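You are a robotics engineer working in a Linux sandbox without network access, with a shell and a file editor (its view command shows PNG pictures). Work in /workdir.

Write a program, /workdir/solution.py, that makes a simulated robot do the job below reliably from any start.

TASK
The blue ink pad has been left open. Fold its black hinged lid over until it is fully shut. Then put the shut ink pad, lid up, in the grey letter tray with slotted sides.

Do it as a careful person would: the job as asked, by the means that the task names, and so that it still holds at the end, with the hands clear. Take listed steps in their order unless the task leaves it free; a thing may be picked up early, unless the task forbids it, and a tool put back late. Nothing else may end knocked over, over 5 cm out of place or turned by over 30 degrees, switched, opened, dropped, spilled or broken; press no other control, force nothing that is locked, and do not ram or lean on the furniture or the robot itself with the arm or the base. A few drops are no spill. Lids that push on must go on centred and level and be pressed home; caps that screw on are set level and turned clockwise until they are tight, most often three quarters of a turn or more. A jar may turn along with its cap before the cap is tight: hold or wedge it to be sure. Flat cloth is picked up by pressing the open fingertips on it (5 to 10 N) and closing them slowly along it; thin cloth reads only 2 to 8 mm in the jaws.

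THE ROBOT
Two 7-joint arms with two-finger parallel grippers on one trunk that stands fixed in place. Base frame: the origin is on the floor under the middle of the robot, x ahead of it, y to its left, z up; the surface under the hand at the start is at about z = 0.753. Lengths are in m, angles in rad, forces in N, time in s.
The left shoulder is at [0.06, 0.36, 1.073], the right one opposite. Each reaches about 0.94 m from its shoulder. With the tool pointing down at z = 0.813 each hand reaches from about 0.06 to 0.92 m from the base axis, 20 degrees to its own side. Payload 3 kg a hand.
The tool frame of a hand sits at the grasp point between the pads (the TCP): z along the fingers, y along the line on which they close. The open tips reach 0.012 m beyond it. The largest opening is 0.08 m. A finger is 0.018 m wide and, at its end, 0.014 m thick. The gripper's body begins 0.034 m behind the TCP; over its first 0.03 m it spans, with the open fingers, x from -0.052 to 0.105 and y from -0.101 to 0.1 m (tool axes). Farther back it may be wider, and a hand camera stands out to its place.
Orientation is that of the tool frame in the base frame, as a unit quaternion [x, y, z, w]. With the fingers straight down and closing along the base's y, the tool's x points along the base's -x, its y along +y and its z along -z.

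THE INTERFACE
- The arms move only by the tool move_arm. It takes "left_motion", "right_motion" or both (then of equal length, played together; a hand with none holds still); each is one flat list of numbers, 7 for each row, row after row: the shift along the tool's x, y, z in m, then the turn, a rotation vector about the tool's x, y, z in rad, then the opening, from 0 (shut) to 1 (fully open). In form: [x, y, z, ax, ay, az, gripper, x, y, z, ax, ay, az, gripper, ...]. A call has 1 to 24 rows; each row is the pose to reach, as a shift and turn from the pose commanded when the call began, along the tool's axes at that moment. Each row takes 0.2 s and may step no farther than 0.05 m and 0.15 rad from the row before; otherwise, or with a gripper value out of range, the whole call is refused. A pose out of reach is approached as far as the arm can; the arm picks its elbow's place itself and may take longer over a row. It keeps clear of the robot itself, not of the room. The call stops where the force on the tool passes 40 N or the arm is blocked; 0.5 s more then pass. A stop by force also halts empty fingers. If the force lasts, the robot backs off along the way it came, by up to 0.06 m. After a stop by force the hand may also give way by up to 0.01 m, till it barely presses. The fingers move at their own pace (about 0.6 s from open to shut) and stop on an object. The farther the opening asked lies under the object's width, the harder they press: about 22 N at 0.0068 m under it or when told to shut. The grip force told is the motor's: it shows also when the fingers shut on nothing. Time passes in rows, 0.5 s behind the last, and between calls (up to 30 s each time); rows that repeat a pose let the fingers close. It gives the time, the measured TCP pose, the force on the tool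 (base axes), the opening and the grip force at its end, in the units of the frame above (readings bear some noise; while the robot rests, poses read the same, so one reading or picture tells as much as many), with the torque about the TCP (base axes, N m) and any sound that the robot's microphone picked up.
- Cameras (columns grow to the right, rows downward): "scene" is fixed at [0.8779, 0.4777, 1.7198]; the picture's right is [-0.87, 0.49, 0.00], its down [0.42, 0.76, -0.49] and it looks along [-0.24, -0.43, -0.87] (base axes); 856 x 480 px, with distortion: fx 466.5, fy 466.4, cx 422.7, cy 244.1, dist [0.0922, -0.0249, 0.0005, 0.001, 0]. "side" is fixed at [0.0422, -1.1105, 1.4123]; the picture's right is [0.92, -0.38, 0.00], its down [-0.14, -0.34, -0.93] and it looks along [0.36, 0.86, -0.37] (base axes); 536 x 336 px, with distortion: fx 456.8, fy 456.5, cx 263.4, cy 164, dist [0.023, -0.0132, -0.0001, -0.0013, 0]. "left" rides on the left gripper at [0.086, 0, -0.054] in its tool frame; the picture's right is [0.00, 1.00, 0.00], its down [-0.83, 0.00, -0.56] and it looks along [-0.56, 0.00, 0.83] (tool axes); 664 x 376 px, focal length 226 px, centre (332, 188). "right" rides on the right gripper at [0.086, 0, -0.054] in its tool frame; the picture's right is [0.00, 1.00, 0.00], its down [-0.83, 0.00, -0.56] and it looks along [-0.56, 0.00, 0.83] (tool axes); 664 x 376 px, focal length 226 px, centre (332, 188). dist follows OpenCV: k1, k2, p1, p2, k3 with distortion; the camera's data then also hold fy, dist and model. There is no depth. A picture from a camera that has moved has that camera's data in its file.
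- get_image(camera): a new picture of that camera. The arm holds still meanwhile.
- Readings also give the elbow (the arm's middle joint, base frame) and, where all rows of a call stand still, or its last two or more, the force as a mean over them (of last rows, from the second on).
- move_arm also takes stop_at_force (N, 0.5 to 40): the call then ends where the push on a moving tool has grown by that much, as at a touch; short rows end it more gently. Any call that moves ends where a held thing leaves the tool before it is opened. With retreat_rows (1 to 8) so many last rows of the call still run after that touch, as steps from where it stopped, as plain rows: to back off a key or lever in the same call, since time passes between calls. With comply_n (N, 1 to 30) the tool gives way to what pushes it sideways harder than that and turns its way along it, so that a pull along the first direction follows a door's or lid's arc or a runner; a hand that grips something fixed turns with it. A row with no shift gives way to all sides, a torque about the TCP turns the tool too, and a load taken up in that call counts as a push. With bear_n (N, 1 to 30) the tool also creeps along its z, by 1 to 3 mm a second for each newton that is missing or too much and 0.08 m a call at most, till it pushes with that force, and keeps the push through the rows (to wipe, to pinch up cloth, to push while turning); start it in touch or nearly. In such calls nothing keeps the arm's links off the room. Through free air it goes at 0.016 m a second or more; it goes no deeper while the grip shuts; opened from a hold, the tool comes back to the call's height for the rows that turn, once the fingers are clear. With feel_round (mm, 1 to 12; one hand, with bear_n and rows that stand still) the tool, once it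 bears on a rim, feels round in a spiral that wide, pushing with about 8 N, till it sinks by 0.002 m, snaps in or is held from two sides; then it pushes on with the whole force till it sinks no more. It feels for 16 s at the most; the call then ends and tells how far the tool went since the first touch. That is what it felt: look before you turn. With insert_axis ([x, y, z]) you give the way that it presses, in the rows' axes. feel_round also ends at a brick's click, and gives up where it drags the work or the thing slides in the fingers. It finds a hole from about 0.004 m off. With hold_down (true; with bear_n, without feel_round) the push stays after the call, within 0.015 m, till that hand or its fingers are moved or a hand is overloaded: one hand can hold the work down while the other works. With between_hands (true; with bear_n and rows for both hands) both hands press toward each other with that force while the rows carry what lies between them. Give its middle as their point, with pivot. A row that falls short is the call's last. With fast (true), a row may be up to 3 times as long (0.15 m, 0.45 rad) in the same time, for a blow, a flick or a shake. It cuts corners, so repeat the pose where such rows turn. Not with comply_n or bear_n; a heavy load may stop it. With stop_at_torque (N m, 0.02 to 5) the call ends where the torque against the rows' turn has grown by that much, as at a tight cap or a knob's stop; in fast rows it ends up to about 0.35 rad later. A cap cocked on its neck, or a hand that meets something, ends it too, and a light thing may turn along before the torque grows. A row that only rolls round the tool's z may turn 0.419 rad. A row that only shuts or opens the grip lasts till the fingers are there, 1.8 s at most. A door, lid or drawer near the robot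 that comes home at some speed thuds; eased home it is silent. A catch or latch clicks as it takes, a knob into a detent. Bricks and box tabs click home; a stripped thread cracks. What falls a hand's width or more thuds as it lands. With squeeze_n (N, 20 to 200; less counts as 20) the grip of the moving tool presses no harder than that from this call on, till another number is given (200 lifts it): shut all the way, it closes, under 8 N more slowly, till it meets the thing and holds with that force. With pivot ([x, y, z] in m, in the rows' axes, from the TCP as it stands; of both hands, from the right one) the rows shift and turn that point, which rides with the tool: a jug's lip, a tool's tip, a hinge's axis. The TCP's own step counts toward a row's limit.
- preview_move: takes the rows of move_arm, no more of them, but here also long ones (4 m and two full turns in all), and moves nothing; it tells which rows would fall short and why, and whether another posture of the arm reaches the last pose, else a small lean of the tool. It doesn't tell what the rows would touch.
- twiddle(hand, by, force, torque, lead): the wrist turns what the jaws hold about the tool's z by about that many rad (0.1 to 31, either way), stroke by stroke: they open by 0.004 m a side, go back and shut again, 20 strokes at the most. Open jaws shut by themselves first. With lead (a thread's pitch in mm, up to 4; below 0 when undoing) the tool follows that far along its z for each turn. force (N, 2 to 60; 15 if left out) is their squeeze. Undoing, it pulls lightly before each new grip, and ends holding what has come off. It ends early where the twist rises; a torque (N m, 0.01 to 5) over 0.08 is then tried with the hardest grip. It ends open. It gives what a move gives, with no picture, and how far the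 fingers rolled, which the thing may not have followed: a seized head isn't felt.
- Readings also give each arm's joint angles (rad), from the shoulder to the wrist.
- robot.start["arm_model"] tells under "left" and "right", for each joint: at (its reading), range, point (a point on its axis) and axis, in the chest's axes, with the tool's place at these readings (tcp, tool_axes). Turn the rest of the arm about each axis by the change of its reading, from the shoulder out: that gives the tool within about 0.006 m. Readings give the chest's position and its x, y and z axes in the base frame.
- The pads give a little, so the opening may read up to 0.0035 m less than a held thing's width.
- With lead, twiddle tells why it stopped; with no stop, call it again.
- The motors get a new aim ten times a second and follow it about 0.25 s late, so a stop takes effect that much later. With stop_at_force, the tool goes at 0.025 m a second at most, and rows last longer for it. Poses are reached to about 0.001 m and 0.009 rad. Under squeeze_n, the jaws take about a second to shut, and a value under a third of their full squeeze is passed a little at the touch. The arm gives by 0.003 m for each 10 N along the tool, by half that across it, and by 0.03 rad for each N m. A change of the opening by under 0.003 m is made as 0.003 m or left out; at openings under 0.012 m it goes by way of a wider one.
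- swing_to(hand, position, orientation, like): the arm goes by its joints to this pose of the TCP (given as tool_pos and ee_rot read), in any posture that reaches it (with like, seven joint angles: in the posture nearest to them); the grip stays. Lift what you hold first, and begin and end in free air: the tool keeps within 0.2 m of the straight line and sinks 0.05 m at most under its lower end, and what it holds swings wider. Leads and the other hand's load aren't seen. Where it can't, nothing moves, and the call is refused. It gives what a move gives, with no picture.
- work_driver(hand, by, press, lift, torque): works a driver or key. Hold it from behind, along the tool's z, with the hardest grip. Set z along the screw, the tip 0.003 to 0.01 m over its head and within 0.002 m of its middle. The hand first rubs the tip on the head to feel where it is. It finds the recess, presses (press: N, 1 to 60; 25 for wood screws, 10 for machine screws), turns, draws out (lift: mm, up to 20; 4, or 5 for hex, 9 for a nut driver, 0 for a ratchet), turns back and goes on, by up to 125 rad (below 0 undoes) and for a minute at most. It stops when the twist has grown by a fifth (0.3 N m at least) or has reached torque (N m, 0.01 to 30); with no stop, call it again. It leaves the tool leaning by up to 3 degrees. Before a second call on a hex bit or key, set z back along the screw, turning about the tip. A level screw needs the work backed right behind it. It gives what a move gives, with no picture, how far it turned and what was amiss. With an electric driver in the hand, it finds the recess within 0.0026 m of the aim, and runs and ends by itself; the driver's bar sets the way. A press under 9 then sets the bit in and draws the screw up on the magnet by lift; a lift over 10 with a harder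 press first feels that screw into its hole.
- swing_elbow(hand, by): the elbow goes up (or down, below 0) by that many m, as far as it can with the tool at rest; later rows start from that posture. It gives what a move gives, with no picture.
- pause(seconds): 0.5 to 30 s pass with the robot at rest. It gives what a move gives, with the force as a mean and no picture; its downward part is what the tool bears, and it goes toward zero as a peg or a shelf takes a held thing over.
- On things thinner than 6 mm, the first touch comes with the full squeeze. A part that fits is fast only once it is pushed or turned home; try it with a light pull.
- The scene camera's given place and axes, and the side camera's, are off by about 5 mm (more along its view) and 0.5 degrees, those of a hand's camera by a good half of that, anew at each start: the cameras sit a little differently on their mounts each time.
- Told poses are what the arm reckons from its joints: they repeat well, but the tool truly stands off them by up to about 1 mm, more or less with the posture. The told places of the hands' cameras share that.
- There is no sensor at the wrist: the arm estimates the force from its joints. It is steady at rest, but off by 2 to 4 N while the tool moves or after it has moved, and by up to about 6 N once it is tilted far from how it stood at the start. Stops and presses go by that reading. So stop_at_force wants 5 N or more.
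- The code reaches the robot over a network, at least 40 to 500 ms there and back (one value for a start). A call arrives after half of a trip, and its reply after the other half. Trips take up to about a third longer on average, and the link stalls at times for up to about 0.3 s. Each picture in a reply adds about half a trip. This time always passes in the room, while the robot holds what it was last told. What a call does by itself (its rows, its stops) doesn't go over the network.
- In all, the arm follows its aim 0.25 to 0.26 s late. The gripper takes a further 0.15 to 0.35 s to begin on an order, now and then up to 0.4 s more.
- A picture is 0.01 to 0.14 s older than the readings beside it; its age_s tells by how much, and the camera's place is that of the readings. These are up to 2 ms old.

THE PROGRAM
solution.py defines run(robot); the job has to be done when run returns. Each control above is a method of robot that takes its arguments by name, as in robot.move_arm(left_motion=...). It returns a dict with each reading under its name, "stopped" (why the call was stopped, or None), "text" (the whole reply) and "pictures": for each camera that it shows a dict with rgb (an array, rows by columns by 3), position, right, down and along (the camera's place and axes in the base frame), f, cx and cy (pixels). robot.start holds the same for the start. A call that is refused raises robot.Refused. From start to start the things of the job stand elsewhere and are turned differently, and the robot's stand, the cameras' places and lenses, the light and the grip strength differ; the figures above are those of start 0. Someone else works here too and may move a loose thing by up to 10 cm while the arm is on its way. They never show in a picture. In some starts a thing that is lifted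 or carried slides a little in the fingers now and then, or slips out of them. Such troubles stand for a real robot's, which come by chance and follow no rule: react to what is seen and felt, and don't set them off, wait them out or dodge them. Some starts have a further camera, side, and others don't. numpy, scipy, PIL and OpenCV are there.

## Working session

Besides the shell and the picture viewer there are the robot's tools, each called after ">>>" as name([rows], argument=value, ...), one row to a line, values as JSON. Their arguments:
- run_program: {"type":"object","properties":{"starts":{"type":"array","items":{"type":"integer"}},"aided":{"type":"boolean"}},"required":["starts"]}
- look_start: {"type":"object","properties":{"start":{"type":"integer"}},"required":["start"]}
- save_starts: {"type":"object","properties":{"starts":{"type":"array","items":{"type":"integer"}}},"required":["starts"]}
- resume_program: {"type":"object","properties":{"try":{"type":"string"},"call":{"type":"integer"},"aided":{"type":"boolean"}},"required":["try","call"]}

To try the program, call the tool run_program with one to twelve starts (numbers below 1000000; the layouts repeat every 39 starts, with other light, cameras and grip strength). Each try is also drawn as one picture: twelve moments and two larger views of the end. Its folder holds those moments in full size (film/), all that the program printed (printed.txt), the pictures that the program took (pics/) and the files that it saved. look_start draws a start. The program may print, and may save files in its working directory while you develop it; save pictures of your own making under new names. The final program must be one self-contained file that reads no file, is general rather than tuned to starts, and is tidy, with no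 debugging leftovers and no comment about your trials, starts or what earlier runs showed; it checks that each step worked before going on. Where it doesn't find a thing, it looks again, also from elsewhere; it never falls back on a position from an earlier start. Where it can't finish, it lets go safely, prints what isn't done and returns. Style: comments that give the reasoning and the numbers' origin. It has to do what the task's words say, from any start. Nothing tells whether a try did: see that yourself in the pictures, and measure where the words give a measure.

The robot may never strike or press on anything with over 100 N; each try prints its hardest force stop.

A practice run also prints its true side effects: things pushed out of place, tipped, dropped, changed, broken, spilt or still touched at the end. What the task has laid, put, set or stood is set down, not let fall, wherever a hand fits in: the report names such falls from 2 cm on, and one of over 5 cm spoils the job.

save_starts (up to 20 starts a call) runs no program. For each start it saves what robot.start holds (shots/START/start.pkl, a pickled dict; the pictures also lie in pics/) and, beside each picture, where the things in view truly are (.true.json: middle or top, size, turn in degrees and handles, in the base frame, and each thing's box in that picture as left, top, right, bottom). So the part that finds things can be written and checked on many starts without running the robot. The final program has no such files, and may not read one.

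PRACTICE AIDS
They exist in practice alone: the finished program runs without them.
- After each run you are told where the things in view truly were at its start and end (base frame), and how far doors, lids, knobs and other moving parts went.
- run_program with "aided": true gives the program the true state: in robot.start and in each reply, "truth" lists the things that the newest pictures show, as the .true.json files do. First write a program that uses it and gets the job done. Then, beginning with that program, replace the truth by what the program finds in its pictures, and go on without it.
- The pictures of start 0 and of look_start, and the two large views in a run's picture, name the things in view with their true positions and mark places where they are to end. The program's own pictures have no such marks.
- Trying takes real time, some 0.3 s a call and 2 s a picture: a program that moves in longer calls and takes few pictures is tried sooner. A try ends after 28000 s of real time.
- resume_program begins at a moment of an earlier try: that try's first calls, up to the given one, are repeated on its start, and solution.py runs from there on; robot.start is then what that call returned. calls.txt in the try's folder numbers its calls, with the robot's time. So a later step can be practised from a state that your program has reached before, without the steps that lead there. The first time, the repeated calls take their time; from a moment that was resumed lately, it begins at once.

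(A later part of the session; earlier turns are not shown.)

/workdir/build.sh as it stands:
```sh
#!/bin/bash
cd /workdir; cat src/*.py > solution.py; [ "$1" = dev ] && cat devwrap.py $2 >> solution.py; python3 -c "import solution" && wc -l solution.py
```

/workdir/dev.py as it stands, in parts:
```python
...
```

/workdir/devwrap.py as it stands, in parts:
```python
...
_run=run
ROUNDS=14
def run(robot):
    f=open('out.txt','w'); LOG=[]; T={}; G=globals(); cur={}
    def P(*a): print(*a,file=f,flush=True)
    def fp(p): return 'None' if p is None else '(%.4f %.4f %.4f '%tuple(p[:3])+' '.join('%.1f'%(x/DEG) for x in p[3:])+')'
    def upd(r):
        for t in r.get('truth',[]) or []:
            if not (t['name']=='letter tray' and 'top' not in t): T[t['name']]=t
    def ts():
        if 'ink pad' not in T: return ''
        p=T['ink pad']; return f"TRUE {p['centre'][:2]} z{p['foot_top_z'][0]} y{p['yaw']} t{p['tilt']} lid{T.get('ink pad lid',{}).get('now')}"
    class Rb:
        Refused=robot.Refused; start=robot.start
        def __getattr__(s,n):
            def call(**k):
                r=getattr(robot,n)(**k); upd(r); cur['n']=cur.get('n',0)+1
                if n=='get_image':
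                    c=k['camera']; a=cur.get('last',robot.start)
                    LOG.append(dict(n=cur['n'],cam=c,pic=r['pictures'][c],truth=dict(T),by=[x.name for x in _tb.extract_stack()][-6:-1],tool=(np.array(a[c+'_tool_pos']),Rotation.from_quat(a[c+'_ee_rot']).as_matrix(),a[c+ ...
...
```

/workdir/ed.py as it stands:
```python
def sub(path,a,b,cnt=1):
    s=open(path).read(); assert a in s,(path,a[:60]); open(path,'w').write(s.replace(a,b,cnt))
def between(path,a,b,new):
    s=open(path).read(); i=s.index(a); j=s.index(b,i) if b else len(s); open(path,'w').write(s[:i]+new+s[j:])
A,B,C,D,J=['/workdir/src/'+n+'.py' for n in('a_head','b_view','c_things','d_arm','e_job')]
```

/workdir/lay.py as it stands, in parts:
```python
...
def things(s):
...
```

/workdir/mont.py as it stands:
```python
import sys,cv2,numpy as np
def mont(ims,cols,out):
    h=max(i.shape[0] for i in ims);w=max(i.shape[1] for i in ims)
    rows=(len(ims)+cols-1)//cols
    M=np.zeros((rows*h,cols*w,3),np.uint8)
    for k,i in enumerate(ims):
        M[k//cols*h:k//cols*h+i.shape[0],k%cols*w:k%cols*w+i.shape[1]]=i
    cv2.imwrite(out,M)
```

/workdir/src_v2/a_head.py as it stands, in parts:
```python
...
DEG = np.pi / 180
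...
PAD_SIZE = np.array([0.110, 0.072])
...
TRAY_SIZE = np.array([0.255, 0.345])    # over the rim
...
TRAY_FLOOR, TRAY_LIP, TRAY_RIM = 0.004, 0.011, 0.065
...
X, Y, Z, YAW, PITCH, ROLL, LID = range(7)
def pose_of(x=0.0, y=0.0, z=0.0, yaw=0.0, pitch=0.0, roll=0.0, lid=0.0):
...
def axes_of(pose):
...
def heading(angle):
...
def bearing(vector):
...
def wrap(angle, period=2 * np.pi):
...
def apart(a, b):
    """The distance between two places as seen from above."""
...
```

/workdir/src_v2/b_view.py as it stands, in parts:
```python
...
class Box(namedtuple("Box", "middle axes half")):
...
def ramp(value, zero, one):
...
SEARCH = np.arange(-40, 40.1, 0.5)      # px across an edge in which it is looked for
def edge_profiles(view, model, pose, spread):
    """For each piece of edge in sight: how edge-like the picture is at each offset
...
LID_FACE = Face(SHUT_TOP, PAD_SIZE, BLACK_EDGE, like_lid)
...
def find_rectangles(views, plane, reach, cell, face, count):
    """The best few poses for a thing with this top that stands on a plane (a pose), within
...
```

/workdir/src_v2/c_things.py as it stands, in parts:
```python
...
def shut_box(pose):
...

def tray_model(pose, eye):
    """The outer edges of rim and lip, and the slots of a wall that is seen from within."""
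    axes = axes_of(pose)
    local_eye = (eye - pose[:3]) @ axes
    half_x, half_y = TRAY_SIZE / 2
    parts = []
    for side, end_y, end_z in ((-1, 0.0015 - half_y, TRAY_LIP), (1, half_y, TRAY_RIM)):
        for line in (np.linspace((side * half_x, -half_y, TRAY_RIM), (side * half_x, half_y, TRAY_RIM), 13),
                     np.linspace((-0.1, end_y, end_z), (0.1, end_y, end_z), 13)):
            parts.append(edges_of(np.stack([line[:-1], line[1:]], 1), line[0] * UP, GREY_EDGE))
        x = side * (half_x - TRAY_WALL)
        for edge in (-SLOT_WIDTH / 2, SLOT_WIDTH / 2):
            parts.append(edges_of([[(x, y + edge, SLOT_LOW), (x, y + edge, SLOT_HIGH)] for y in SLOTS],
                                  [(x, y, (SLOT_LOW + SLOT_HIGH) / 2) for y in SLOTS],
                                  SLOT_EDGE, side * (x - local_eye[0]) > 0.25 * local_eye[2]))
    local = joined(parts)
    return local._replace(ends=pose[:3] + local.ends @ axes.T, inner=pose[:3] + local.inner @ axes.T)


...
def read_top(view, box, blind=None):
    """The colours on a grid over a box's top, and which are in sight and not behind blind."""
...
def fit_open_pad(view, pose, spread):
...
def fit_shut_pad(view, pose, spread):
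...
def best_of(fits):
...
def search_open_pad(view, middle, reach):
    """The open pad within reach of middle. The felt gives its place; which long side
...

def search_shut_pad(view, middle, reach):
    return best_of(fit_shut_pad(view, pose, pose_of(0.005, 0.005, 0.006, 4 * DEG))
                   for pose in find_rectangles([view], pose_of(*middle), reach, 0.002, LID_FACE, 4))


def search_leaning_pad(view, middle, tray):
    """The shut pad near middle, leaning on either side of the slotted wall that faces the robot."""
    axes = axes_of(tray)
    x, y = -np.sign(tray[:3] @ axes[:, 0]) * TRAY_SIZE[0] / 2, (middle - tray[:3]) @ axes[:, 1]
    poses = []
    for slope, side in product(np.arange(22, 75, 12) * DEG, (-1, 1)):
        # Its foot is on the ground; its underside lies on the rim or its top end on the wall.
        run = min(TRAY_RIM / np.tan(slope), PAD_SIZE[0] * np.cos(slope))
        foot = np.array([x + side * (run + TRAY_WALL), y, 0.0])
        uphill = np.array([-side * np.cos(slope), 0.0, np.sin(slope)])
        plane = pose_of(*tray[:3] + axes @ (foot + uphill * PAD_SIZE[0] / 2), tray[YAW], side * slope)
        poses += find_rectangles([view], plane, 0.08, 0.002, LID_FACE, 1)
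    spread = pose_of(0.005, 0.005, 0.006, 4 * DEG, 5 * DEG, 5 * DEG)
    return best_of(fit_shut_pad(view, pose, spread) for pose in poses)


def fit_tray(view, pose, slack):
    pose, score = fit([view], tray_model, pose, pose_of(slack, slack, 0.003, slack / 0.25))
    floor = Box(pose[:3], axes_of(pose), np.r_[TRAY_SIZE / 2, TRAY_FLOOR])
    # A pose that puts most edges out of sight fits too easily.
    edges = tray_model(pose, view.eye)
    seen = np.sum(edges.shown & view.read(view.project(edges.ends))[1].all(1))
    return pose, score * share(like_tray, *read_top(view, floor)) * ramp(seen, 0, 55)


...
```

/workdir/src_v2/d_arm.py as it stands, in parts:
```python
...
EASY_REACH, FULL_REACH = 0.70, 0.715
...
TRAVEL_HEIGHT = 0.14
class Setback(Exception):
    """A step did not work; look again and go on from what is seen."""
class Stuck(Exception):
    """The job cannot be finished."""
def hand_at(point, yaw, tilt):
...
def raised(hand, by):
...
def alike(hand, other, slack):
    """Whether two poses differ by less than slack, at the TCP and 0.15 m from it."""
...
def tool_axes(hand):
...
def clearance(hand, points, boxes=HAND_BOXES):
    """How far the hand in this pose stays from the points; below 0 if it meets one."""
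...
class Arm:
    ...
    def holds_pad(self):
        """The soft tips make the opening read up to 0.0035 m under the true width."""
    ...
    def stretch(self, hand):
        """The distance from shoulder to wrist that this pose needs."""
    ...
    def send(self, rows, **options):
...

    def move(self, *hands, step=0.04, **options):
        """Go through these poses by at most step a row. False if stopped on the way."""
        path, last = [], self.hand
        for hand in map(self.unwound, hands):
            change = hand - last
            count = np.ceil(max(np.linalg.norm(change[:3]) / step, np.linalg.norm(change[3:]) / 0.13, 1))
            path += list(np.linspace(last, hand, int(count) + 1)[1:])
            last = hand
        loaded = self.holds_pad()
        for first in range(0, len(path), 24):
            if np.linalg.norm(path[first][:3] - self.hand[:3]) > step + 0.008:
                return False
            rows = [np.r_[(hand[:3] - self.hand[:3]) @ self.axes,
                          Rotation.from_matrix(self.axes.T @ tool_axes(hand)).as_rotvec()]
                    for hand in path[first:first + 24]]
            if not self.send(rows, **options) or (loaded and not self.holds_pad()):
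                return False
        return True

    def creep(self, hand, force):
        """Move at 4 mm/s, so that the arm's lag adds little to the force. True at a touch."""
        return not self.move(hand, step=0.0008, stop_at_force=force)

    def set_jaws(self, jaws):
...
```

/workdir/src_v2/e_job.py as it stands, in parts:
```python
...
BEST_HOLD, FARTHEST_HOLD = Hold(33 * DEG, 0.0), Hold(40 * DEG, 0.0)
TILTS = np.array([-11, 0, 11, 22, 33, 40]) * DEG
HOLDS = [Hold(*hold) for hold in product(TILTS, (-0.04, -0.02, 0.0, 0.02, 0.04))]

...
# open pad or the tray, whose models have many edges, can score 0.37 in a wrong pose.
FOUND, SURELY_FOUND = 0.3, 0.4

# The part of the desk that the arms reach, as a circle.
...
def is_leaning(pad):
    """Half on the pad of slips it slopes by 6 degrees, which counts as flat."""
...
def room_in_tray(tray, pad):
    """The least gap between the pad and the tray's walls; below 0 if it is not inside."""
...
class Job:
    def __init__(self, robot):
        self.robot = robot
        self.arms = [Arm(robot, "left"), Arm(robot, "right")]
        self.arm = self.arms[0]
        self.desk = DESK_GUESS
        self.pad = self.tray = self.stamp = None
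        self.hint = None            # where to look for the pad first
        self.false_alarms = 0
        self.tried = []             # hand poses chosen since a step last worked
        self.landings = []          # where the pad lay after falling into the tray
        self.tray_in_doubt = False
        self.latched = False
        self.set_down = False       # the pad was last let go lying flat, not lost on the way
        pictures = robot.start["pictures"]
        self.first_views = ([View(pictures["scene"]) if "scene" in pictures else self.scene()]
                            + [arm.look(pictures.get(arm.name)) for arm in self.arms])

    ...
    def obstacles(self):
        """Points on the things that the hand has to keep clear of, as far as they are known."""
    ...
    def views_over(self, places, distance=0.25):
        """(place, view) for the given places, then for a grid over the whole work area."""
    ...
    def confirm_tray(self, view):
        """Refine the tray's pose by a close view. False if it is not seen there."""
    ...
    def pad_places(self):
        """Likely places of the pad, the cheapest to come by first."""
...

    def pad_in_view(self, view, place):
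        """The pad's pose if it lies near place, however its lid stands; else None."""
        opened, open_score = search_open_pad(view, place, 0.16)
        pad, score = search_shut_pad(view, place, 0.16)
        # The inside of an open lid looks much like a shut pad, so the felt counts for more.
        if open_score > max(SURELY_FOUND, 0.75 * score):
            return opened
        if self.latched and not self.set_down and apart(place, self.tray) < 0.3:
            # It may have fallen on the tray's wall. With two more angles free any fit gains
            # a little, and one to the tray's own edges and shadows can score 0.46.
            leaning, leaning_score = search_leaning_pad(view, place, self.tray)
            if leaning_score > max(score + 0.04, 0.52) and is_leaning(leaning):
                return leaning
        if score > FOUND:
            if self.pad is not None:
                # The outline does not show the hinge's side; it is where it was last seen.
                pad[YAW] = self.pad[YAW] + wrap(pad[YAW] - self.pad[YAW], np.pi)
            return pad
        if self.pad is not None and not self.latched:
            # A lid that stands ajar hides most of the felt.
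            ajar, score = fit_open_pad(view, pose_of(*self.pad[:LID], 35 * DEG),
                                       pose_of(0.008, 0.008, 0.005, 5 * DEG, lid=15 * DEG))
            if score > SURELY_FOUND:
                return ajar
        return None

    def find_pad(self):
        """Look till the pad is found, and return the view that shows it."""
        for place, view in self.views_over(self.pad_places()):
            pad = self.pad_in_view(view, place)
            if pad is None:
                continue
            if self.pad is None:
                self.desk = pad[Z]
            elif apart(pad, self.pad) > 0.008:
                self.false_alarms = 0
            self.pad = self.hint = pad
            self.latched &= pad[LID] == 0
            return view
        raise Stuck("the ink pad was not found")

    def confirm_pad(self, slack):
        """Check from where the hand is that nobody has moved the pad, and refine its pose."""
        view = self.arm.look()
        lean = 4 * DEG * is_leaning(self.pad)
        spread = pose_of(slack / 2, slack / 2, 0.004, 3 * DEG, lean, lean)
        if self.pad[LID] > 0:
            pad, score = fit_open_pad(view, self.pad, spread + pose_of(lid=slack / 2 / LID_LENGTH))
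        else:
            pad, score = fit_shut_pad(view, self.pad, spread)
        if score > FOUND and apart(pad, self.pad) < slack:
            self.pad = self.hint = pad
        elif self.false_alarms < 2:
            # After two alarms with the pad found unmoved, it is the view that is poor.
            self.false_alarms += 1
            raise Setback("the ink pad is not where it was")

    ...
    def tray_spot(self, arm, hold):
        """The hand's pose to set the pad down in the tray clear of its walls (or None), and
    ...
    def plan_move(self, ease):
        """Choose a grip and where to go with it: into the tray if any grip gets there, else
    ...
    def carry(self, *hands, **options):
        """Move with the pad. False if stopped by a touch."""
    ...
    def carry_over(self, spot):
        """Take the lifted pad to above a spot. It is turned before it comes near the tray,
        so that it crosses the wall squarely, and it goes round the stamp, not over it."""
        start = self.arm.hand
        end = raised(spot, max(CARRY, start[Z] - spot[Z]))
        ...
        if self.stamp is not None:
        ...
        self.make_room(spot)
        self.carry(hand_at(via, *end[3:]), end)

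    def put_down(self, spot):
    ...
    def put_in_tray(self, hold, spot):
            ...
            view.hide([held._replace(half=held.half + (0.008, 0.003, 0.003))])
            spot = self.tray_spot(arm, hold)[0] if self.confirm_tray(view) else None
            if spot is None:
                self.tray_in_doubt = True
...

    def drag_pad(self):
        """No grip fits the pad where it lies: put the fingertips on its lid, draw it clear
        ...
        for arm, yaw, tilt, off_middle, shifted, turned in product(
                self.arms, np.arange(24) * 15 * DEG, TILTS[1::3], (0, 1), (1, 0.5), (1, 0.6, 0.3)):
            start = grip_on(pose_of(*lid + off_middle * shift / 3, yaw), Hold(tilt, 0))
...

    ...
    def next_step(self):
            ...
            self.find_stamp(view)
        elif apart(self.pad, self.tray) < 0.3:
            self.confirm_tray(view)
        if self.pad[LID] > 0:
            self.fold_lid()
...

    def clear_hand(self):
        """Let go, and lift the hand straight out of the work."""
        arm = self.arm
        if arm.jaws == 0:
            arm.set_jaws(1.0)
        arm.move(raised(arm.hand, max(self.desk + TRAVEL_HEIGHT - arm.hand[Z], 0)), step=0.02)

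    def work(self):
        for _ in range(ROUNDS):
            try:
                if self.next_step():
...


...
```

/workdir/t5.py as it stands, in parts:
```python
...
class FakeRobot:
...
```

View /workdir/v/a.png

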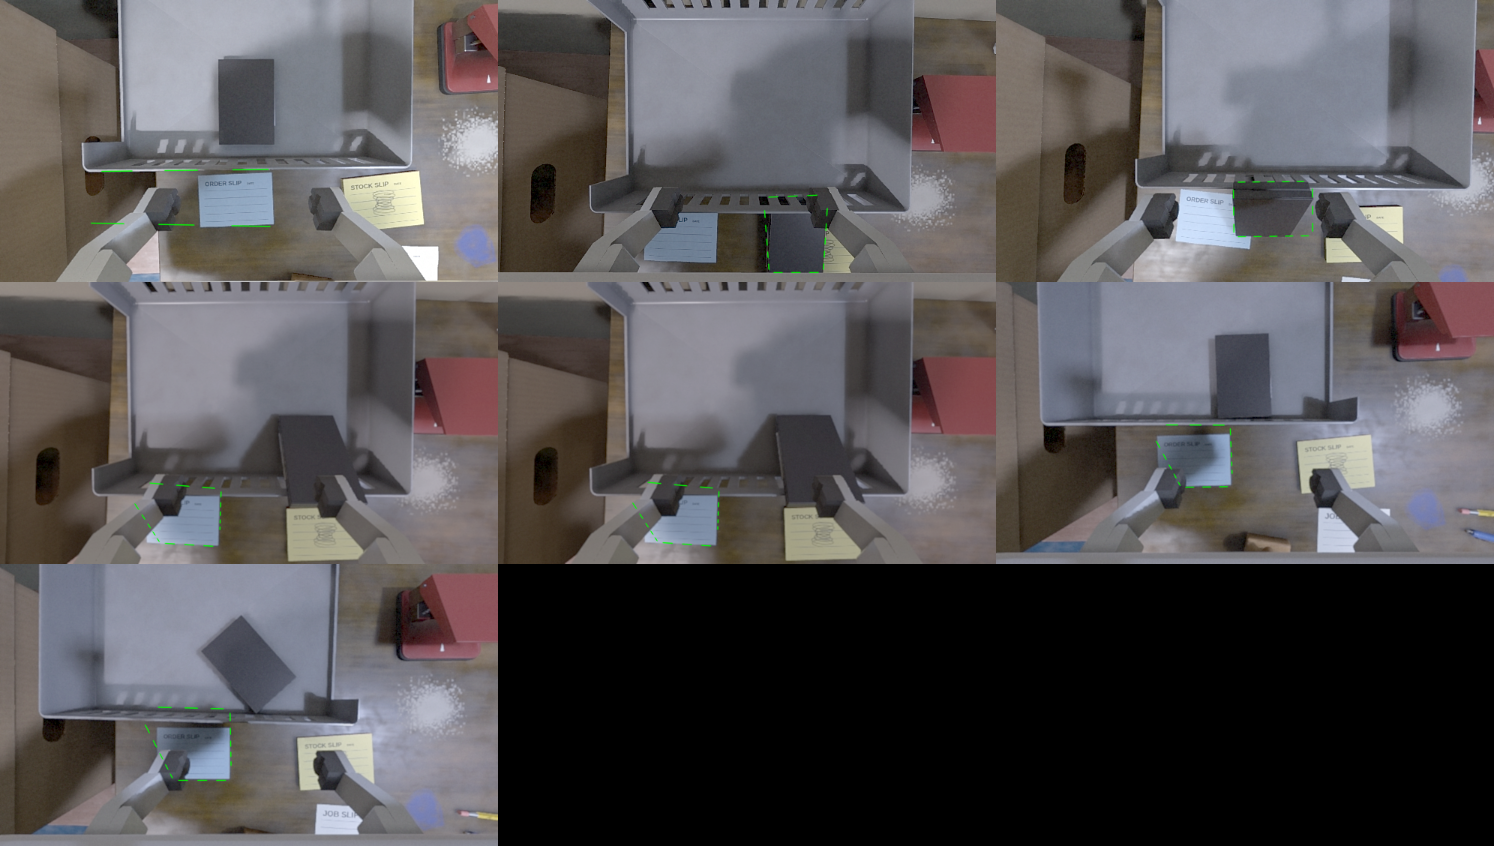

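```bash
cd /workdir && cat > /tmp/e1.py <<'EOF'
import sys; sys.path.insert(0,'/workdir')
from ed import *
between(C,'def search_shut_pad','def search_leaning_pad','''def try_shut_pad(view, pose, spread):
    """A fit where it is not known that the pad is there. Shadows and the tray offer two or
    three sides of a rectangle; round the pad even the weakest fifth of the outline is clear."""
    pose, score = fit_shut_pad(view, pose, spread)
    if score == 0:
        return pose, score
    pieces = edge_profiles(view, shut_model, pose, spread)[0][:, abs(SEARCH) <= 0.5].max(1)
    return pose, score * np.sqrt(ramp(np.percentile(pieces, 20), 0, 0.85 * pieces.mean() + 1e-9))


def search_shut_pad(view, middle, reach):
    return best_of(try_shut_pad(view, pose, pose_of(0.005, 0.005, 0.006, 4 * DEG))
                   for pose in find_rectangles([view], pose_of(*middle), reach, 0.002, LID_FACE, 4))


''')
between(C,'    spread = pose_of(0.005, 0.005, 0.006, 4 * DEG, 5 * DEG, 5 * DEG)','def fit_tray','''    grey, clear = read_top(view, tray_floor(tray))
    found = []
    for guess in poses:
        pose, score = try_shut_pad(view, guess, pose_of(0.005, 0.005, 0.006, 4 * DEG, 5 * DEG, 5 * DEG))
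        foot = pose[Z] - abs(axes_of(pose)[2, :2]) @ PAD_SIZE / 2
        if score > 0 and clear.any() and abs(foot - tray[Z]) < 0.012:
            # Black takes the same tint from light and camera as the tray's grey does. The pale
            # blue slip, whose print may be too blurred to tell it by, has 0.17 more in log(G/R).
            black, seen = read_top(view, shut_box(pose))
            found.append((pose, score * ramp(np.median(black[seen, 2]) - np.median(grey[clear, 2]), 0.14, 0.06)))
    return best_of(found)


''')
sub(C,'''    floor = Box(pose[:3], axes_of(pose), np.r_[TRAY_SIZE / 2, TRAY_FLOOR])
''','')
sub(C,'read_top(view, floor)','read_top(view, tray_floor(pose))')
sub(C,'def tray_model(','''def tray_floor(pose):
    return Box(pose[:3], axes_of(pose), np.r_[TRAY_SIZE / 2, TRAY_FLOOR])


def tray_model(''')
EOF
python3 /tmp/e1.py && cat > t20.py <<'EOF'
from dev import *
import multiprocessing as mp
R=pickle.load(open('/tmp/near.pkl','rb'))
def job(k):
    r=R[k]; return search_shut_pad(r['view'],r['place'],.16),search_leaning_pad(r['view'],r['place'],r['tray'])
with mp.Pool(2) as p: O=p.map(job,range(len(R)),1)
for r,((p,s),(q,l)) in zip(R,O):
    c=np.array(r['T']['centre']); T=r['T']['tilt']; lean=12<T<168
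    dp=999 if p is None else 1000*apart(p,c); dq=999 if q is None else 1000*apart(q,c)
    if lean or dp>15 or s<.42 or (q is not None and is_leaning(q) and l>.33): print(r['run'][5:],r['i'],'T%d'%T,'flat %.2f (%.0f)'%(s,dp),'lean %.2f (%.0f) %s'%(l,dq,q is not None and is_leaning(q)),'off %.0f'%(1000*apart(c,r['place'])))
EOF
OMP_NUM_THREADS=1 python3 t20.py
```

```text
013_start16 11 T0 flat 0.64 (1) lean 0.53 (3) True off 42
013_start16 13 T0 flat 0.55 (1) lean 0.46 (3) True off 2
013_start16 15 T0 flat 0.56 (1) lean 0.53 (4) True off 2
013_start16 17 T0 flat 0.55 (1) lean 0.53 (3) True off 3
013_start16 19 T0 flat 0.53 (1) lean 0.47 (3) True off 2
013_start16 21 T0 flat 0.45 (1) lean 0.42 (3) True off 3
013_start16 23 T0 flat 0.56 (1) lean 0.50 (3) True off 2
013_start16 25 T0 flat 0.51 (1) lean 0.41 (3) True off 1
013_start16 27 T0 flat 0.57 (1) lean 0.54 (3) True off 1
013_start16 29 T0 flat 0.53 (1) lean 0.48 (3) True off 1
013_start16 31 T0 flat 0.58 (1) lean 0.49 (3) True off 2
013_start8 7 T0 flat 0.67 (1) lean 0.40 (3) True off 1
013_start9 9 T0 flat 0.54 (2) lean 0.41 (2) True off 39
013_start9 11 T0 flat 0.69 (1) lean 0.57 (2) True off 4
013_start9 15 T0 flat 0.66 (1) lean 0.50 (3) True off 9
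013_start9 17 T0 flat 0.66 (1) lean 0.55 (3) True off 9
013_start9 21 T0 flat 0.70 (1) lean 0.56 (2) True off 12
013_start9 25 T0 flat 0.70 (1) lean 0.57 (1) True off 12
013_start9 29 T0 flat 0.69 (1) lean 0.56 (2) True off 9
014_start17 5 T0 flat 0.14 (117) lean 0.60 (16) True off 205
014_start17 6 T0 flat 0.08 (118) lean 0.64 (18) True off 205
014_start17 8 T0 flat 0.65 (1) lean 0.56 (1) True off 13
014_start17 10 T7 flat 0.12 (84) lean 0.19 (52) True off 233
014_start17 11 T7 flat 0.10 (84) lean 0.21 (52) True off 233
014_start17 13 T7 flat 0.15 (176) lean 0.19 (191) True off 306
014_start18 14 T0 flat 0.15 (63) lean 0.31 (20) True off 196
014_start18 15 T0 flat 0.13 (61) lean 0.35 (21) True off 196
014_start18 17 T0 flat 0.68 (1) lean 0.40 (4) True off 9
014_start18 19 T39 flat 0.14 (20) lean 0.45 (5) True off 88
014_start18 20 T39 flat 0.16 (19) lean 0.48 (5) True off 88
014_start18 22 T39 flat 0.13 (9) lean 0.62 (3) True off 14
014_start19 14 T44 flat 0.51 (23) lean 0.71 (4) True off 137
014_start19 22 T0 flat 0.66 (1) lean 0.43 (121) True off 3
014_start21 7 T0 flat 0.60 (1) lean 0.51 (3) True off 51
014_start21 9 T0 flat 0.64 (1) lean 0.54 (2) True off 19
014_start21 10 T0 flat 0.57 (1) lean 0.53 (2) True off 22
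014_start21 11 T0 flat 0.63 (2) lean 0.54 (3) True off 17
014_start22 11 T39 flat 0.12 (21) lean 0.50 (7) True off 118
014_start22 12 T39 flat 0.14 (21) lean 0.45 (5) True off 118
014_start22 14 T39 flat 0.04 (62) lean 0.06 (98) True off 207
016_start23 5 T0 flat 0.57 (1) lean 0.37 (4) True off 42
016_start23 7 T0 flat 0.59 (0) lean 0.47 (3) True off 9
016_start23 10 T0 flat 0.52 (1) lean 0.49 (4) True off 9
016_start23 12 T0 flat 0.53 (1) lean 0.42 (5) True off 1
016_start24 5 T0 flat 0.63 (1) lean 0.53 (1) True off 47
016_start25 19 T90 flat 0.07 (157) lean 0.06 (89) True off 55
016_start26 10 T180 flat 0.21 (6) lean 0.41 (1) True off 15
016_start26 15 T180 flat 0.61 (2) lean 0.58 (2) True off 13
016_start26 17 T180 flat 0.63 (1) lean 0.59 (1) True off 4
016_start26 30 T180 flat 0.62 (2) lean 0.59 (1) True off 18
016_start27 21 T0 flat 0.28 (1) lean 0.24 (2) True off 20
016_start27 22 T0 flat 0.37 (1) lean 0.30 (3) True off 2
016_start27 23 T0 flat 0.34 (1) lean 0.39 (2) True off 1
016_start27 25 T0 flat 0.35 (2) lean 0.45 (114) True off 65
```

```bash
cd /workdir && cat > /tmp/e2.py <<'EOF'
import sys; sys.path.insert(0,'/workdir')
from ed import *
between(J,'    def pad_in_view','    def confirm_pad','''    def pad_in_view(self, view, place):
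        """The pad's pose if it seems to lie near place, however its lid stands (else None),
        and whether that is sure."""
        opened, open_score = search_open_pad(view, place, 0.16)
        pad, score = search_shut_pad(view, place, 0.16)
        # The inside of an open lid looks much like a shut pad, so the felt counts for more.
        if open_score > max(SURELY_FOUND, 0.75 * score):
            return opened, True
        leaning, leaning_score = None, 0.0
        if self.latched and not self.set_down and apart(place, self.tray) < 0.3:
            # It may have fallen on the tray's wall. With two more angles free any fit gains
            # a little, and one to the tray's own edges and shadows can score 0.45.
            leaning, leaning_score = search_leaning_pad(view, place, self.tray)
            if leaning_score > max(score + 0.04, 0.5) and is_leaning(leaning):
                return leaning, True
        if score > ALL_ROUND:
            if self.pad is not None:
                # The outline does not show the hinge's side; it is where it was last seen.
                pad[YAW] = self.pad[YAW] + wrap(pad[YAW] - self.pad[YAW], np.pi)
            return pad, True
        if self.pad is not None and not self.latched:
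            # A lid that stands ajar hides most of the felt.
            ajar, score = fit_open_pad(view, pose_of(*self.pad[:LID], 35 * DEG),
                                       pose_of(0.008, 0.008, 0.005, 5 * DEG, lid=15 * DEG))
            if score > SURELY_FOUND:
                return ajar, True
        return leaning if leaning_score > FOUND else None, False

    def find_pad(self):
        """Look till the pad is found, and return the view that shows it."""
        for place, view in self.views_over(self.pad_places()):
            pad, sure = self.pad_in_view(view, place)
            if pad is not None and (not sure or apart(pad, place) > 0.08):
                # Off the picture's middle the fingers hide too much; look from right above it.
                place, view = next(self.views_over([pad]), (place, view))
                pad, sure = self.pad_in_view(view, place)
            if not sure:
                continue
            if self.pad is None:
                self.desk = pad[Z]
            elif apart(pad, self.pad) > 0.008:
                self.false_alarms = 0
            self.pad = self.hint = pad
            self.latched &= pad[LID] == 0
            return view
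        raise Stuck("the ink pad was not found")

''')
sub(J,'''FOUND, SURELY_FOUND = 0.3, 0.4
''','''# Where all four sides are asked for, shadows stay under 0.2.
ALL_ROUND, FOUND, SURELY_FOUND = 0.25, 0.3, 0.4
''')
sub(J,'''        self.tray_in_doubt = False
        self.latched''','''        self.tray_in_doubt = False
        self.tray_rechecked = False     # seen again from close by, with the hand empty
        self.latched''')
sub(J,'''            spot = self.tray_spot(arm, hold)[0] if self.confirm_tray(view) else None
''','''            # Some holds hide too much of the tray; then a look with the hand empty has to do.
            spot = self.tray_spot(arm, hold)[0] if self.confirm_tray(view) or self.tray_rechecked else None
''')
sub(J,'''            self.tray_in_doubt = False
            if not any(''','''            self.tray_in_doubt, self.tray_rechecked = False, True
            if not any(''')
sub(J,'''        elif apart(self.pad, self.tray) < 0.3:
            self.confirm_tray(view)
''','''        elif apart(self.pad, self.tray) < 0.3:
            self.tray_rechecked |= self.confirm_tray(view)
''')
sub(D,'''            if np.linalg.norm(path[first][:3] - self.hand[:3]) > step + 0.008:
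                return False
''','''            if first and not alike(path[first - 1], self.hand, 0.008):
                return False
''')
EOF
python3 /tmp/e2.py; grep -n -B12 -A3 'nothing moved' runs/016_start27/out.txt | sed -n 1,18p | cut -c1-260
```

```text
147-!! put_in_tray Setback('the ink pad slipped out of the fingers')
148-91 208.9 move_ l [0.7995, 0.2833, 0.8797] F [-1.6, -2.0, -1.0] 0.08 q [0.45, 0.895, -0.497, 1.311, 0.449, 1.042, 0.648] []
149-92 211.3 move_ l [0.8012, 0.3218, 0.9126] F [-1.8, -3.6, 1.3] 0.08 q [0.335, 0.857, -0.503, 1.281, 0.693, 1.182, 1.23] []
150-93 PIC 21 left TRUE [0.79, 0.267] z0.746 y34.0 t0 lid-0.0
151-   * search_open_pad pad_in_view [('None', 0.0)]
152-   * search_shut_pad pad_in_view [('(0.7887 0.2673 0.7456 34.3 0.0 0.0 0.0)', 0.37)]
153-   * search_leaning_pad pad_in_view [('(0.7893 0.2645 0.7625 32.0 21.3 -3.6 0.0)', 0.37)]
154-   * fit_tray confirm_tray [('(0.8292 0.3105 0.7411 223.5 0.0 0.0 0.0)', 0.5)]
155->> plan_move
156-<< plan left tilt 22 ahead 0.04 (0.7683 0.3079 0.7611 -136.5 22.0) True
157->> pick_up
158-94 217.1 move_ l [0.8054, 0.3136, 0.9028] F [-0.7, -0.9, -0.9] 0.08 q [0.101, 1.274, -0.295, 0.428, 0.391, 1.735, 0.379] []
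159:!! pick_up Refused('row 1 steps farther than a row can; nothing moved')
160-95 218.5 move_ l [0.8059, 0.3137, 0.902] F [-1.1, -2.8, -0.6] 0.08 q [0.112, 1.227, -0.281, 0.517, 0.374, 1.691, 0.368] []
161-96 220.9 move_ l [0.8033, 0.3026, 0.9133] F [-2.2, -4.1, -0.1] 0.08 q [0.237, 0.904, -0.358, 1.129, 0.55, 1.297, 0.986] []
162-97 PIC 22 left TRUE [0.79, 0.267] z0.746 y34.0 t0 lid-0.0
163-   * search_open_pad pad_in_view [('None', 0.0)]
164-   * search_shut_pad pad_in_view [('(0.7890 0.2670 0.7457 35.0 0.0 0.0 0.0)', 0.43)]
```

```bash
cd /workdir && cat > /tmp/e3.py <<'EOF'
import sys; sys.path.insert(0,'/workdir')
from ed import *
between(D,'    def move(self','    def creep','''    def drawn_in(self, hand):
        """The pose, shifted towards the shoulder by as much as it would overstretch the arm."""
        excess = max(self.stretch(hand) - FULL_REACH, 0)
        return hand + (*excess * heading(bearing(self.shoulder - hand[:3])), 0, 0)

    def move(self, *hands, step=0.035, **options):
        """Go through these poses by at most step a row. False if stopped on the way."""
        path, last = [], self.hand
        for hand in map(self.unwound, hands):
            change = hand - last
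            count = np.ceil(max(np.linalg.norm(change[:3]) / step, np.linalg.norm(change[3:]) / 0.13, 1))
            # A turn between two poses in reach can lead through some that are not.
            path += map(self.drawn_in, np.linspace(last, hand, int(count) + 1)[1:])
            last = hand
        loaded = self.holds_pad()
        # A call takes 24 rows; a further one starts with the last pose again, in case the arm fell short.
        for first in range(0, len(path), 23):
            part = path[max(first - 1, 0):first + 23]
            if first and not alike(part[0], self.hand, 0.02):
                return False
            rows = [np.r_[(hand[:3] - self.hand[:3]) @ self.axes,
                          Rotation.from_matrix(self.axes.T @ tool_axes(hand)).as_rotvec()] for hand in part]
            if not self.send(rows, **options) or (loaded and not self.holds_pad()):
                return False
        return True

''')
sub(J,'''        self.carry(hand_at(via, *end[3:]), end)
''','''        if not self.carry(hand_at(via, *end[3:]), end, step=0.03) or not alike(end, self.arm.hand, 0.012):
            raise Setback("the hand did not get to where the ink pad is to go")
''')
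sub(J,'TILTS[1::3]','TILTS')
between(J,'    def clear_hand','    def work','''    def clear_hand(self):
        """Let go, though not in the air, and lift the hand straight out of the work."""
        arm = self.arm
        if arm.holds_pad():
            arm.move(raised(arm.hand, self.desk - arm.hand[Z]), step=0.002, stop_at_force=7)
        if arm.jaws == 0:
            arm.set_jaws(1.0)
        arm.move(raised(arm.hand, max(self.desk + TRAVEL_HEIGHT - arm.hand[Z], 0)), step=0.02)

''')
EOF
python3 /tmp/e3.py; cat t8.py; cat lay.py
```

```text
from t5 import *
import json
from multiprocessing import Pool
def tt(T): return pose_of(*T['top'][:2],T['top'][2]-0.004,T['yaw']*DEG)
def err(p,t): return '(%4.0f %4.0f %3.0f %4.0f)'%(*(p-t)[:3]@axes_of(t)*1000,wrap(p[3]-t[3])/DEG)
def one(s):
    S=pickle.load(open(f'shots/{s}/start.pkl','rb'))
    t=tt([t for f in glob.glob(f'shots/{s}/pics/*.true.json') for t in (lambda j: j if isinstance(j,list) else j['things'])(json.load(open(f))) if t['name']=='letter tray' and 'top' in t][0])
    j=Job(FakeRobot(S)); t0=time.process_time()
    F=search_tray(j.first_views,np.r_[WORK_MIDDLE,t[2]-0.002],WORK_RADIUS)
    return f'{s} '+' '.join(err(p,t)+'%.2f'%c for p,c in F)+' %.1fs'%(time.process_time()-t0)
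if __name__=='__main__':
    cv2.setNumThreads(1)
    with Pool(2) as P: print('\n'.join(P.map(one,eval(sys.argv[1]))))
    for run in ('runs/011_start1','runs/011_start5'):
      for i,e,v in list(entries(run))[-2:]:
        t=tt(e['truth']['letter tray']); b=shut_box(truepad(e['truth'])); v.hide([b._replace(half=b.half+.003)]); print([err(p,t)+'%.2f'%c for p,c in search_tray([v],t[:3],0.12)+[fit_tray(v,t+pose_of(*axes_of(t)[:,1]*d),0.005) for d in(-.024,0,.024)]])
from dev import *
import json
def things(s):
    T={}
    for f in glob.glob(f'shots/{s}/pics/*.true.json'):
        for t in json.load(open(f))['things']:
            if t['name']=='letter tray' and 'top' not in t: continue
            T[t['name']]=t
    return T
if __name__=='__main__':
  for s in range(28):
    T=things(s); tr=T['letter tray']; tp=pose_of(*tr['top'],tr['yaw']*DEG); A=axes_of(tp)
    def L(n):
        if n not in T: return '   -   '
        t=T[n]; l=(np.array(t['centre'])-tp[:3])@A
        return '%s(%.2f %.2f|%4.0f)'%(n.split()[-1][:5] if n!='slip pad' else 'slip',l[0],l[1],wrap(t.get('yaw',0)*DEG-tp[3])/DEG)
    print(s,'tray(%.2f %.2f %.0f)'%(*tr['top'][:2],tr['yaw']),'padW(%.2f %.2f)'%tuple(T['ink pad']['centre'][:2]),*[L(n) for n in ('ink pad','rubber stamp','slip pad','punch lever','white tub')])
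  print({n for s in range(28) for n in things(s)}); print(things(0)['slip pad'],things(0)['punch lever'])
```

```bash
cd /workdir && cat > t21.py <<'EOF'
from t5 import *
from lay import things
from multiprocessing import Pool
from collections import Counter
class Out(Exception): pass
def one(s):
    S=pickle.load(open(f'shots/{s}/start.pkl','rb')); tr=things(s)['letter tray']
    j=Job(FakeRobot(S)); j.tray=pose_of(*tr['top'][:2],tr['top'][2]-.004,tr['yaw']*DEG); j.desk=j.tray[Z]
    j.make_room=lambda p:None; j.desk_spot=lambda *a:np.zeros(5)
    A=axes_of(j.tray); sg=-np.sign(j.tray[:3]@A[:,0]); rng=np.random.default_rng(s); out=[]
    def trav(h,z): raise Out
    for a in j.arms: a.travel=trav
    while len(out)<6:
        inside=len(out)<4
        x=rng.uniform(0,.1) if inside else rng.uniform(.16,.22)
        pad=pose_of(*j.tray[:3]+A@(sg*x,rng.uniform(-.08,.08),.004*inside),j.tray[YAW]+rng.normal()*.6)
        K=(pad[:3]+np.array(list(product((-0.5, 0.5), repeat=2)))*PAD_SIZE@axes_of(pad)[:,:2].T-j.tray[:3])@A
        if (room_in_tray(j.tray,pad)<0) if inside else (sg*K[:,0]).min()<.128: continue
        j.pad=pad; j.landings=[pad]*inside; j.tried=[]; t0=time.process_time()
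        ease={a:j.tray_spot(a,FARTHEST_HOLD)[1] for a in j.arms}
        p=j.plan_move(ease)
        if p: r='tray' if p[3] else 'desk'
        else:
            try: j.drag_pad()
            except Out: r='drag'
            except Stuck: r='STUCK'
        out.append((inside,r,s,round(x,3),round(wrap(pad[YAW]-j.tray[YAW],np.pi)/DEG),round(time.process_time()-t0)))
    return out
if __name__=='__main__':
    cv2.setNumThreads(1)
    with Pool(2) as P: R=sum(P.map(one,eval(sys.argv[1]),1),[])
    print(Counter(r[:2] for r in R)); print([r for r in R if r[1]=='STUCK']); print('time',max(r[-1] for r in R))
EOF
time OMP_NUM_THREADS=1 python3 t21.py 'range(28)'
```

```text
Counter({(True, 'tray'): 66, (False, 'tray'): 48, (True, 'STUCK'): 26, (True, 'drag'): 20, (False, 'drag'): 6, (False, 'desk'): 2})
[(True, 'STUCK', 0, 0.002, 12, 0), (True, 'STUCK', 1, 0.051, 11, 0), (True, 'STUCK', 1, 0.003, 19, 0), (True, 'STUCK', 1, 0.033, -17, 0), (True, 'STUCK', 3, 0.009, 14, 0), (True, 'STUCK', 3, 0.048, -30, 0), (True, 'STUCK', 3, 0.011, -12, 0), (True, 'STUCK', 5, 0.043, 7, 1), (True, 'STUCK', 6, 0.054, -88, 1), (True, 'STUCK', 6, 0.037, -5, 0), (True, 'STUCK', 6, 0.001, -29, 0), (True, 'STUCK', 8, 0.033, -47, 0), (True, 'STUCK', 9, 0.055, -40, 1), (True, 'STUCK', 13, 0.041, -62, 0), (True, 'STUCK', 13, 0.025, 46, 0), (True, 'STUCK', 15, 0.056, 7, 1), (True, 'STUCK', 15, 0.053, 22, 0), (True, 'STUCK', 15, 0.026, -15, 1), (True, 'STUCK', 16, 0.039, -64, 0), (True, 'STUCK', 18, 0.008, 32, 1), (True, 'STUCK', 19, 0.042, 14, 0), (True, 'STUCK', 19, 0.041, 69, 0), (True, 'STUCK', 19, 0.009, -30, 0), (True, 'STUCK', 20, 0.01, -34, 1), (True, 'STUCK', 25, 0.023, -5, 1), (True, 'STUCK', 25, 0.035, 8, 1)]
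time 3
real	1m6.793s
user	1m57.815s
sys	0m1.171s
```

```bash
cd /workdir && python3 - <<'EOF'
from ed import *
sub(J,'product(TILTS, (-0.04, -0.02, 0.0, 0.02, 0.04))','product(TILTS, np.linspace(-0.04, 0.04, 17))')
sub(J,'TILTS = np.array([-11, 0, 11, 22, 33, 40]) * DEG','TILTS = np.array([-11, 0, 11, 22, 28, 33, 40]) * DEG')
sub(J,'np.arange(24) * 15 * DEG, TILTS, (0, 1)','np.arange(24) * 15 * DEG, np.arange(0, 56, 8) * DEG, (0, 1)')
EOF
time OMP_NUM_THREADS=1 python3 t21.py 'range(28)'; python3 t16.py 2>&1 | tail -30 | cut -c1-150
```

```text
Counter({(True, 'tray'): 70, (False, 'tray'): 48, (True, 'STUCK'): 26, (True, 'drag'): 16, (False, 'drag'): 6, (False, 'desk'): 2})
[(True, 'STUCK', 0, 0.002, 12, 1), (True, 'STUCK', 1, 0.051, 11, 1), (True, 'STUCK', 1, 0.003, 19, 1), (True, 'STUCK', 1, 0.033, -17, 1), (True, 'STUCK', 3, 0.009, 14, 1), (True, 'STUCK', 3, 0.048, -30, 1), (True, 'STUCK', 3, 0.011, -12, 1), (True, 'STUCK', 5, 0.043, 7, 1), (True, 'STUCK', 6, 0.054, -88, 1), (True, 'STUCK', 6, 0.037, -5, 1), (True, 'STUCK', 6, 0.001, -29, 1), (True, 'STUCK', 8, 0.033, -47, 1), (True, 'STUCK', 9, 0.055, -40, 1), (True, 'STUCK', 13, 0.041, -62, 1), (True, 'STUCK', 13, 0.025, 46, 1), (True, 'STUCK', 15, 0.056, 7, 1), (True, 'STUCK', 15, 0.053, 22, 1), (True, 'STUCK', 15, 0.026, -15, 1), (True, 'STUCK', 16, 0.039, -64, 1), (True, 'STUCK', 18, 0.008, 32, 1), (True, 'STUCK', 19, 0.042, 14, 1), (True, 'STUCK', 19, 0.009, -30, 1), (True, 'STUCK', 20, 0.01, -34, 1), (True, 'STUCK', 24, 0.044, -61, 1), (True, 'STUCK', 25, 0.023, -5, 1), (True, 'STUCK', 25, 0.035, 8, 1)]
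time 4
Traceback (most recent call last):
  File "/workdir/t16.py", line 9, in <module>
    sp=j.tray_spot(a,h); o.append('-' if sp is None else '%.0f/%.3f/%.2f'%(1000*clearance(sp,j.obstacles()),a.stretch(sp),((sp-j.tray[:5])[:3]@axes_of
                                                                                ~~~~~~~~~^^^^^^^^^^^^^^^^^^
  File "<string>", line 632, in clearance
ValueError: setting an array element with a sequence. The requested array has an inhomogeneous shape after 1 dimensions. The detected shape was (2,) +
real	1m10.264s
user	2m12.042s
sys	0m1.200s
```

```bash
cd /workdir && cat > t22.py <<'EOF'
from t5 import *
from lay import things
for s in range(28):
    S=pickle.load(open(f'shots/{s}/start.pkl','rb')); tr=things(s)['letter tray']
    j=Job.__new__(Job); j.arms=[Arm(FakeRobot(S),n) for n in('left','right')]; j.stamp=None; j.landings=[]
    j.tray=pose_of(*tr['top'][:2],tr['top'][2]-.004,tr['yaw']*DEG); A=axes_of(j.tray); sg=-np.sign(j.tray[:3]@A[:,0]); o=[]
    for a in j.arms:
        sh=(a.shoulder-j.tray[:3])@A
        o.append('%s sh(%.2f %.2f)'%(a.name[0],sg*sh[0],sh[1]))
        for h in(BEST_HOLD,FARTHEST_HOLD):
            sp,e=j.tray_spot(a,h)
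            if sp is None: o.append('-'); continue
            l=(sp[:3]-j.tray[:3])@A; o.append('[x%.0f y%.0f st%.0f c%.0f]'%(1000*sg*l[0],1000*l[1],1000*a.stretch(sp),1000*clearance(sp,j.obstacles())))
    print(s,*o)
EOF
python3 t22.py
```

```text
0 l sh(0.83 -0.30) [x6 y-40 st700 c22] [x-3 y-40 st700 c19] r sh(0.84 0.42) - -
1 l sh(0.53 -0.69) [x0 y-40 st704 c27] [x-12 y-40 st704 c26] r sh(1.03 -0.17) - -
2 l sh(0.77 -0.31) [x-3 y0 st673 c30] [x-18 y-0 st679 c31] r sh(0.83 0.41) - [x27 y60 st713 c6]
3 l sh(0.89 -0.18) [x21 y-60 st714 c10] [x24 y-40 st707 c8] r sh(0.84 0.54) - -
4 l sh(0.77 -0.32) [x-3 y0 st678 c30] [x-18 y-0 st683 c31] r sh(0.86 0.40) - -
5 l sh(0.79 -0.27) [x-3 y0 st677 c30] [x-18 y-0 st683 c31] r sh(0.87 0.44) - -
6 l sh(0.63 -0.60) [x0 y-40 st705 c27] [x-9 y-40 st704 c24] r sh(1.11 -0.06) - -
7 l sh(0.76 -0.28) [x-3 y0 st657 c30] [x-18 y-0 st664 c31] r sh(0.89 0.43) - -
8 l sh(0.78 -0.39) [x3 y-40 st701 c25] [x-6 y-40 st701 c22] r sh(0.90 0.32) - -
9 l sh(0.80 -0.18) [x-3 y-0 st663 c30] [x-18 y-0 st671 c31] r sh(0.79 0.54) - -
10 l sh(0.80 -0.27) [x-3 y0 st693 c30] [x-18 y-0 st699 c31] r sh(0.87 0.45) - -
11 l sh(0.76 -0.36) [x-3 y0 st686 c30] [x-18 y0 st691 c31] r sh(0.84 0.35) [x24 y60 st701 c7] [x24 y40 st701 c8]
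12 l sh(0.75 -0.32) [x-3 y0 st663 c30] [x-18 y-0 st668 c31] r sh(0.87 0.39) - -
13 l sh(0.60 -0.65) [x0 y-40 st710 c27] [x-12 y-40 st711 c26] r sh(1.10 -0.13) - -
14 l sh(0.51 -0.57) [x-3 y0 st633 c30] [x-18 y-0 st636 c31] r sh(1.04 -0.08) - -
15 l sh(0.61 -0.64) [x0 y-40 st708 c27] [x-12 y-40 st708 c26] r sh(1.10 -0.11) - -
16 l sh(0.87 -0.37) - [x27 y-100 st714 c6] r sh(0.82 0.35) [x12 y40 st704 c17] [x3 y40 st704 c15]
17 l sh(0.76 -0.30) [x-3 y-0 st661 c30] [x-18 y0 st667 c31] r sh(0.81 0.42) [x24 y60 st708 c7] [x24 y60 st700 c8]
18 l sh(0.79 -0.30) [x-3 y0 st686 c30] [x-18 y-0 st692 c31] r sh(0.85 0.42) - -
19 l sh(0.87 -0.20) [x15 y-60 st704 c15] [x21 y-20 st699 c9] r sh(0.84 0.52) - -
20 l sh(0.80 -0.34) [x-3 y-20 st701 c30] [x-15 y-40 st696 c28] r sh(0.81 0.38) [x12 y40 st705 c17] [x3 y40 st705 c15]
21 l sh(0.78 -0.31) [x-3 y0 st683 c30] [x-18 y0 st689 c31] r sh(0.80 0.41) [x21 y60 st701 c8] [x24 y40 st699 c8]
22 l sh(0.75 -0.28) [x-3 y0 st651 c30] [x-18 y-0 st657 c31] r sh(0.88 0.43) - -
23 l sh(0.80 0.19) [x-3 y0 st663 c30] [x-18 y0 st670 c31] r sh(0.77 -0.53) [x24 y-100 st707 c7] [x24 y-100 st699 c8]
24 l sh(0.78 -0.37) [x-0 y-20 st701 c27] [x-15 y-40 st698 c28] r sh(0.85 0.35) [x24 y60 st711 c7] [x27 y60 st701 c6]
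25 l sh(0.83 -0.31) [x12 y-60 st698 c17] [x21 y-20 st695 c9] r sh(0.85 0.41) - -
26 l sh(0.76 -0.27) [x-3 y0 st651 c30] [x-18 y-0 st657 c31] r sh(0.89 0.44) - -
27 l sh(0.53 -0.56) [x-3 y0 st640 c30] [x-18 y0 st643 c31] r sh(1.02 -0.04) - -
```

```bash
cd /workdir && python3 - <<'EOF'
from ed import *
sub('t21.py','''    while len(out)<6:
        inside=len(out)<4
''','''    spot=best_of(j.tray_spot(a,BEST_HOLD) for a in j.arms)[0]; way=heading(bearing(np.array(things(s)['ink pad']['centre'])-spot[:3]))
    while len(out)<6:
        inside=True
''')
sub('t21.py','''        K=(pad''','''        pad=pose_of(*spot[:2]+way[:2]*max(0,rng.uniform(-.04,.09))+rng.normal(size=2)*.015,j.tray[Z]+.004,j.tray[YAW]+rng.normal()*.35); x=sg*(pad[:3]-j.tray[:3])@A[:,0]
        K=(pad''')
EOF
time OMP_NUM_THREADS=1 python3 t21.py 'range(28)' | sed 's/np.float64//g'
```

```text
Counter({(True, 'tray'): 148, (True, 'drag'): 20})
[]
time 2
real	1m0.962s
user	1m57.739s
sys	0m1.229s
```

```bash
cd /workdir && python3 - <<'EOF'
from ed import *
between(J,'def run(robot)',None,'''def run(robot):
    job = Job(robot)
    try:
        job.work()
        print("Done: the ink pad is shut and set down in the letter tray.")
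    except Stuck as reason:
        job.clear_hand()
        undone = "the ink pad is not set down in the tray"
        print(f"Not done: {'' if job.latched else 'the lid is not shut and '}{undone}; {reason}.")
''')
sub('devwrap.py','ROUNDS=14\n','')
EOF
./build.sh dev
```

```text
1429 solution.py
```

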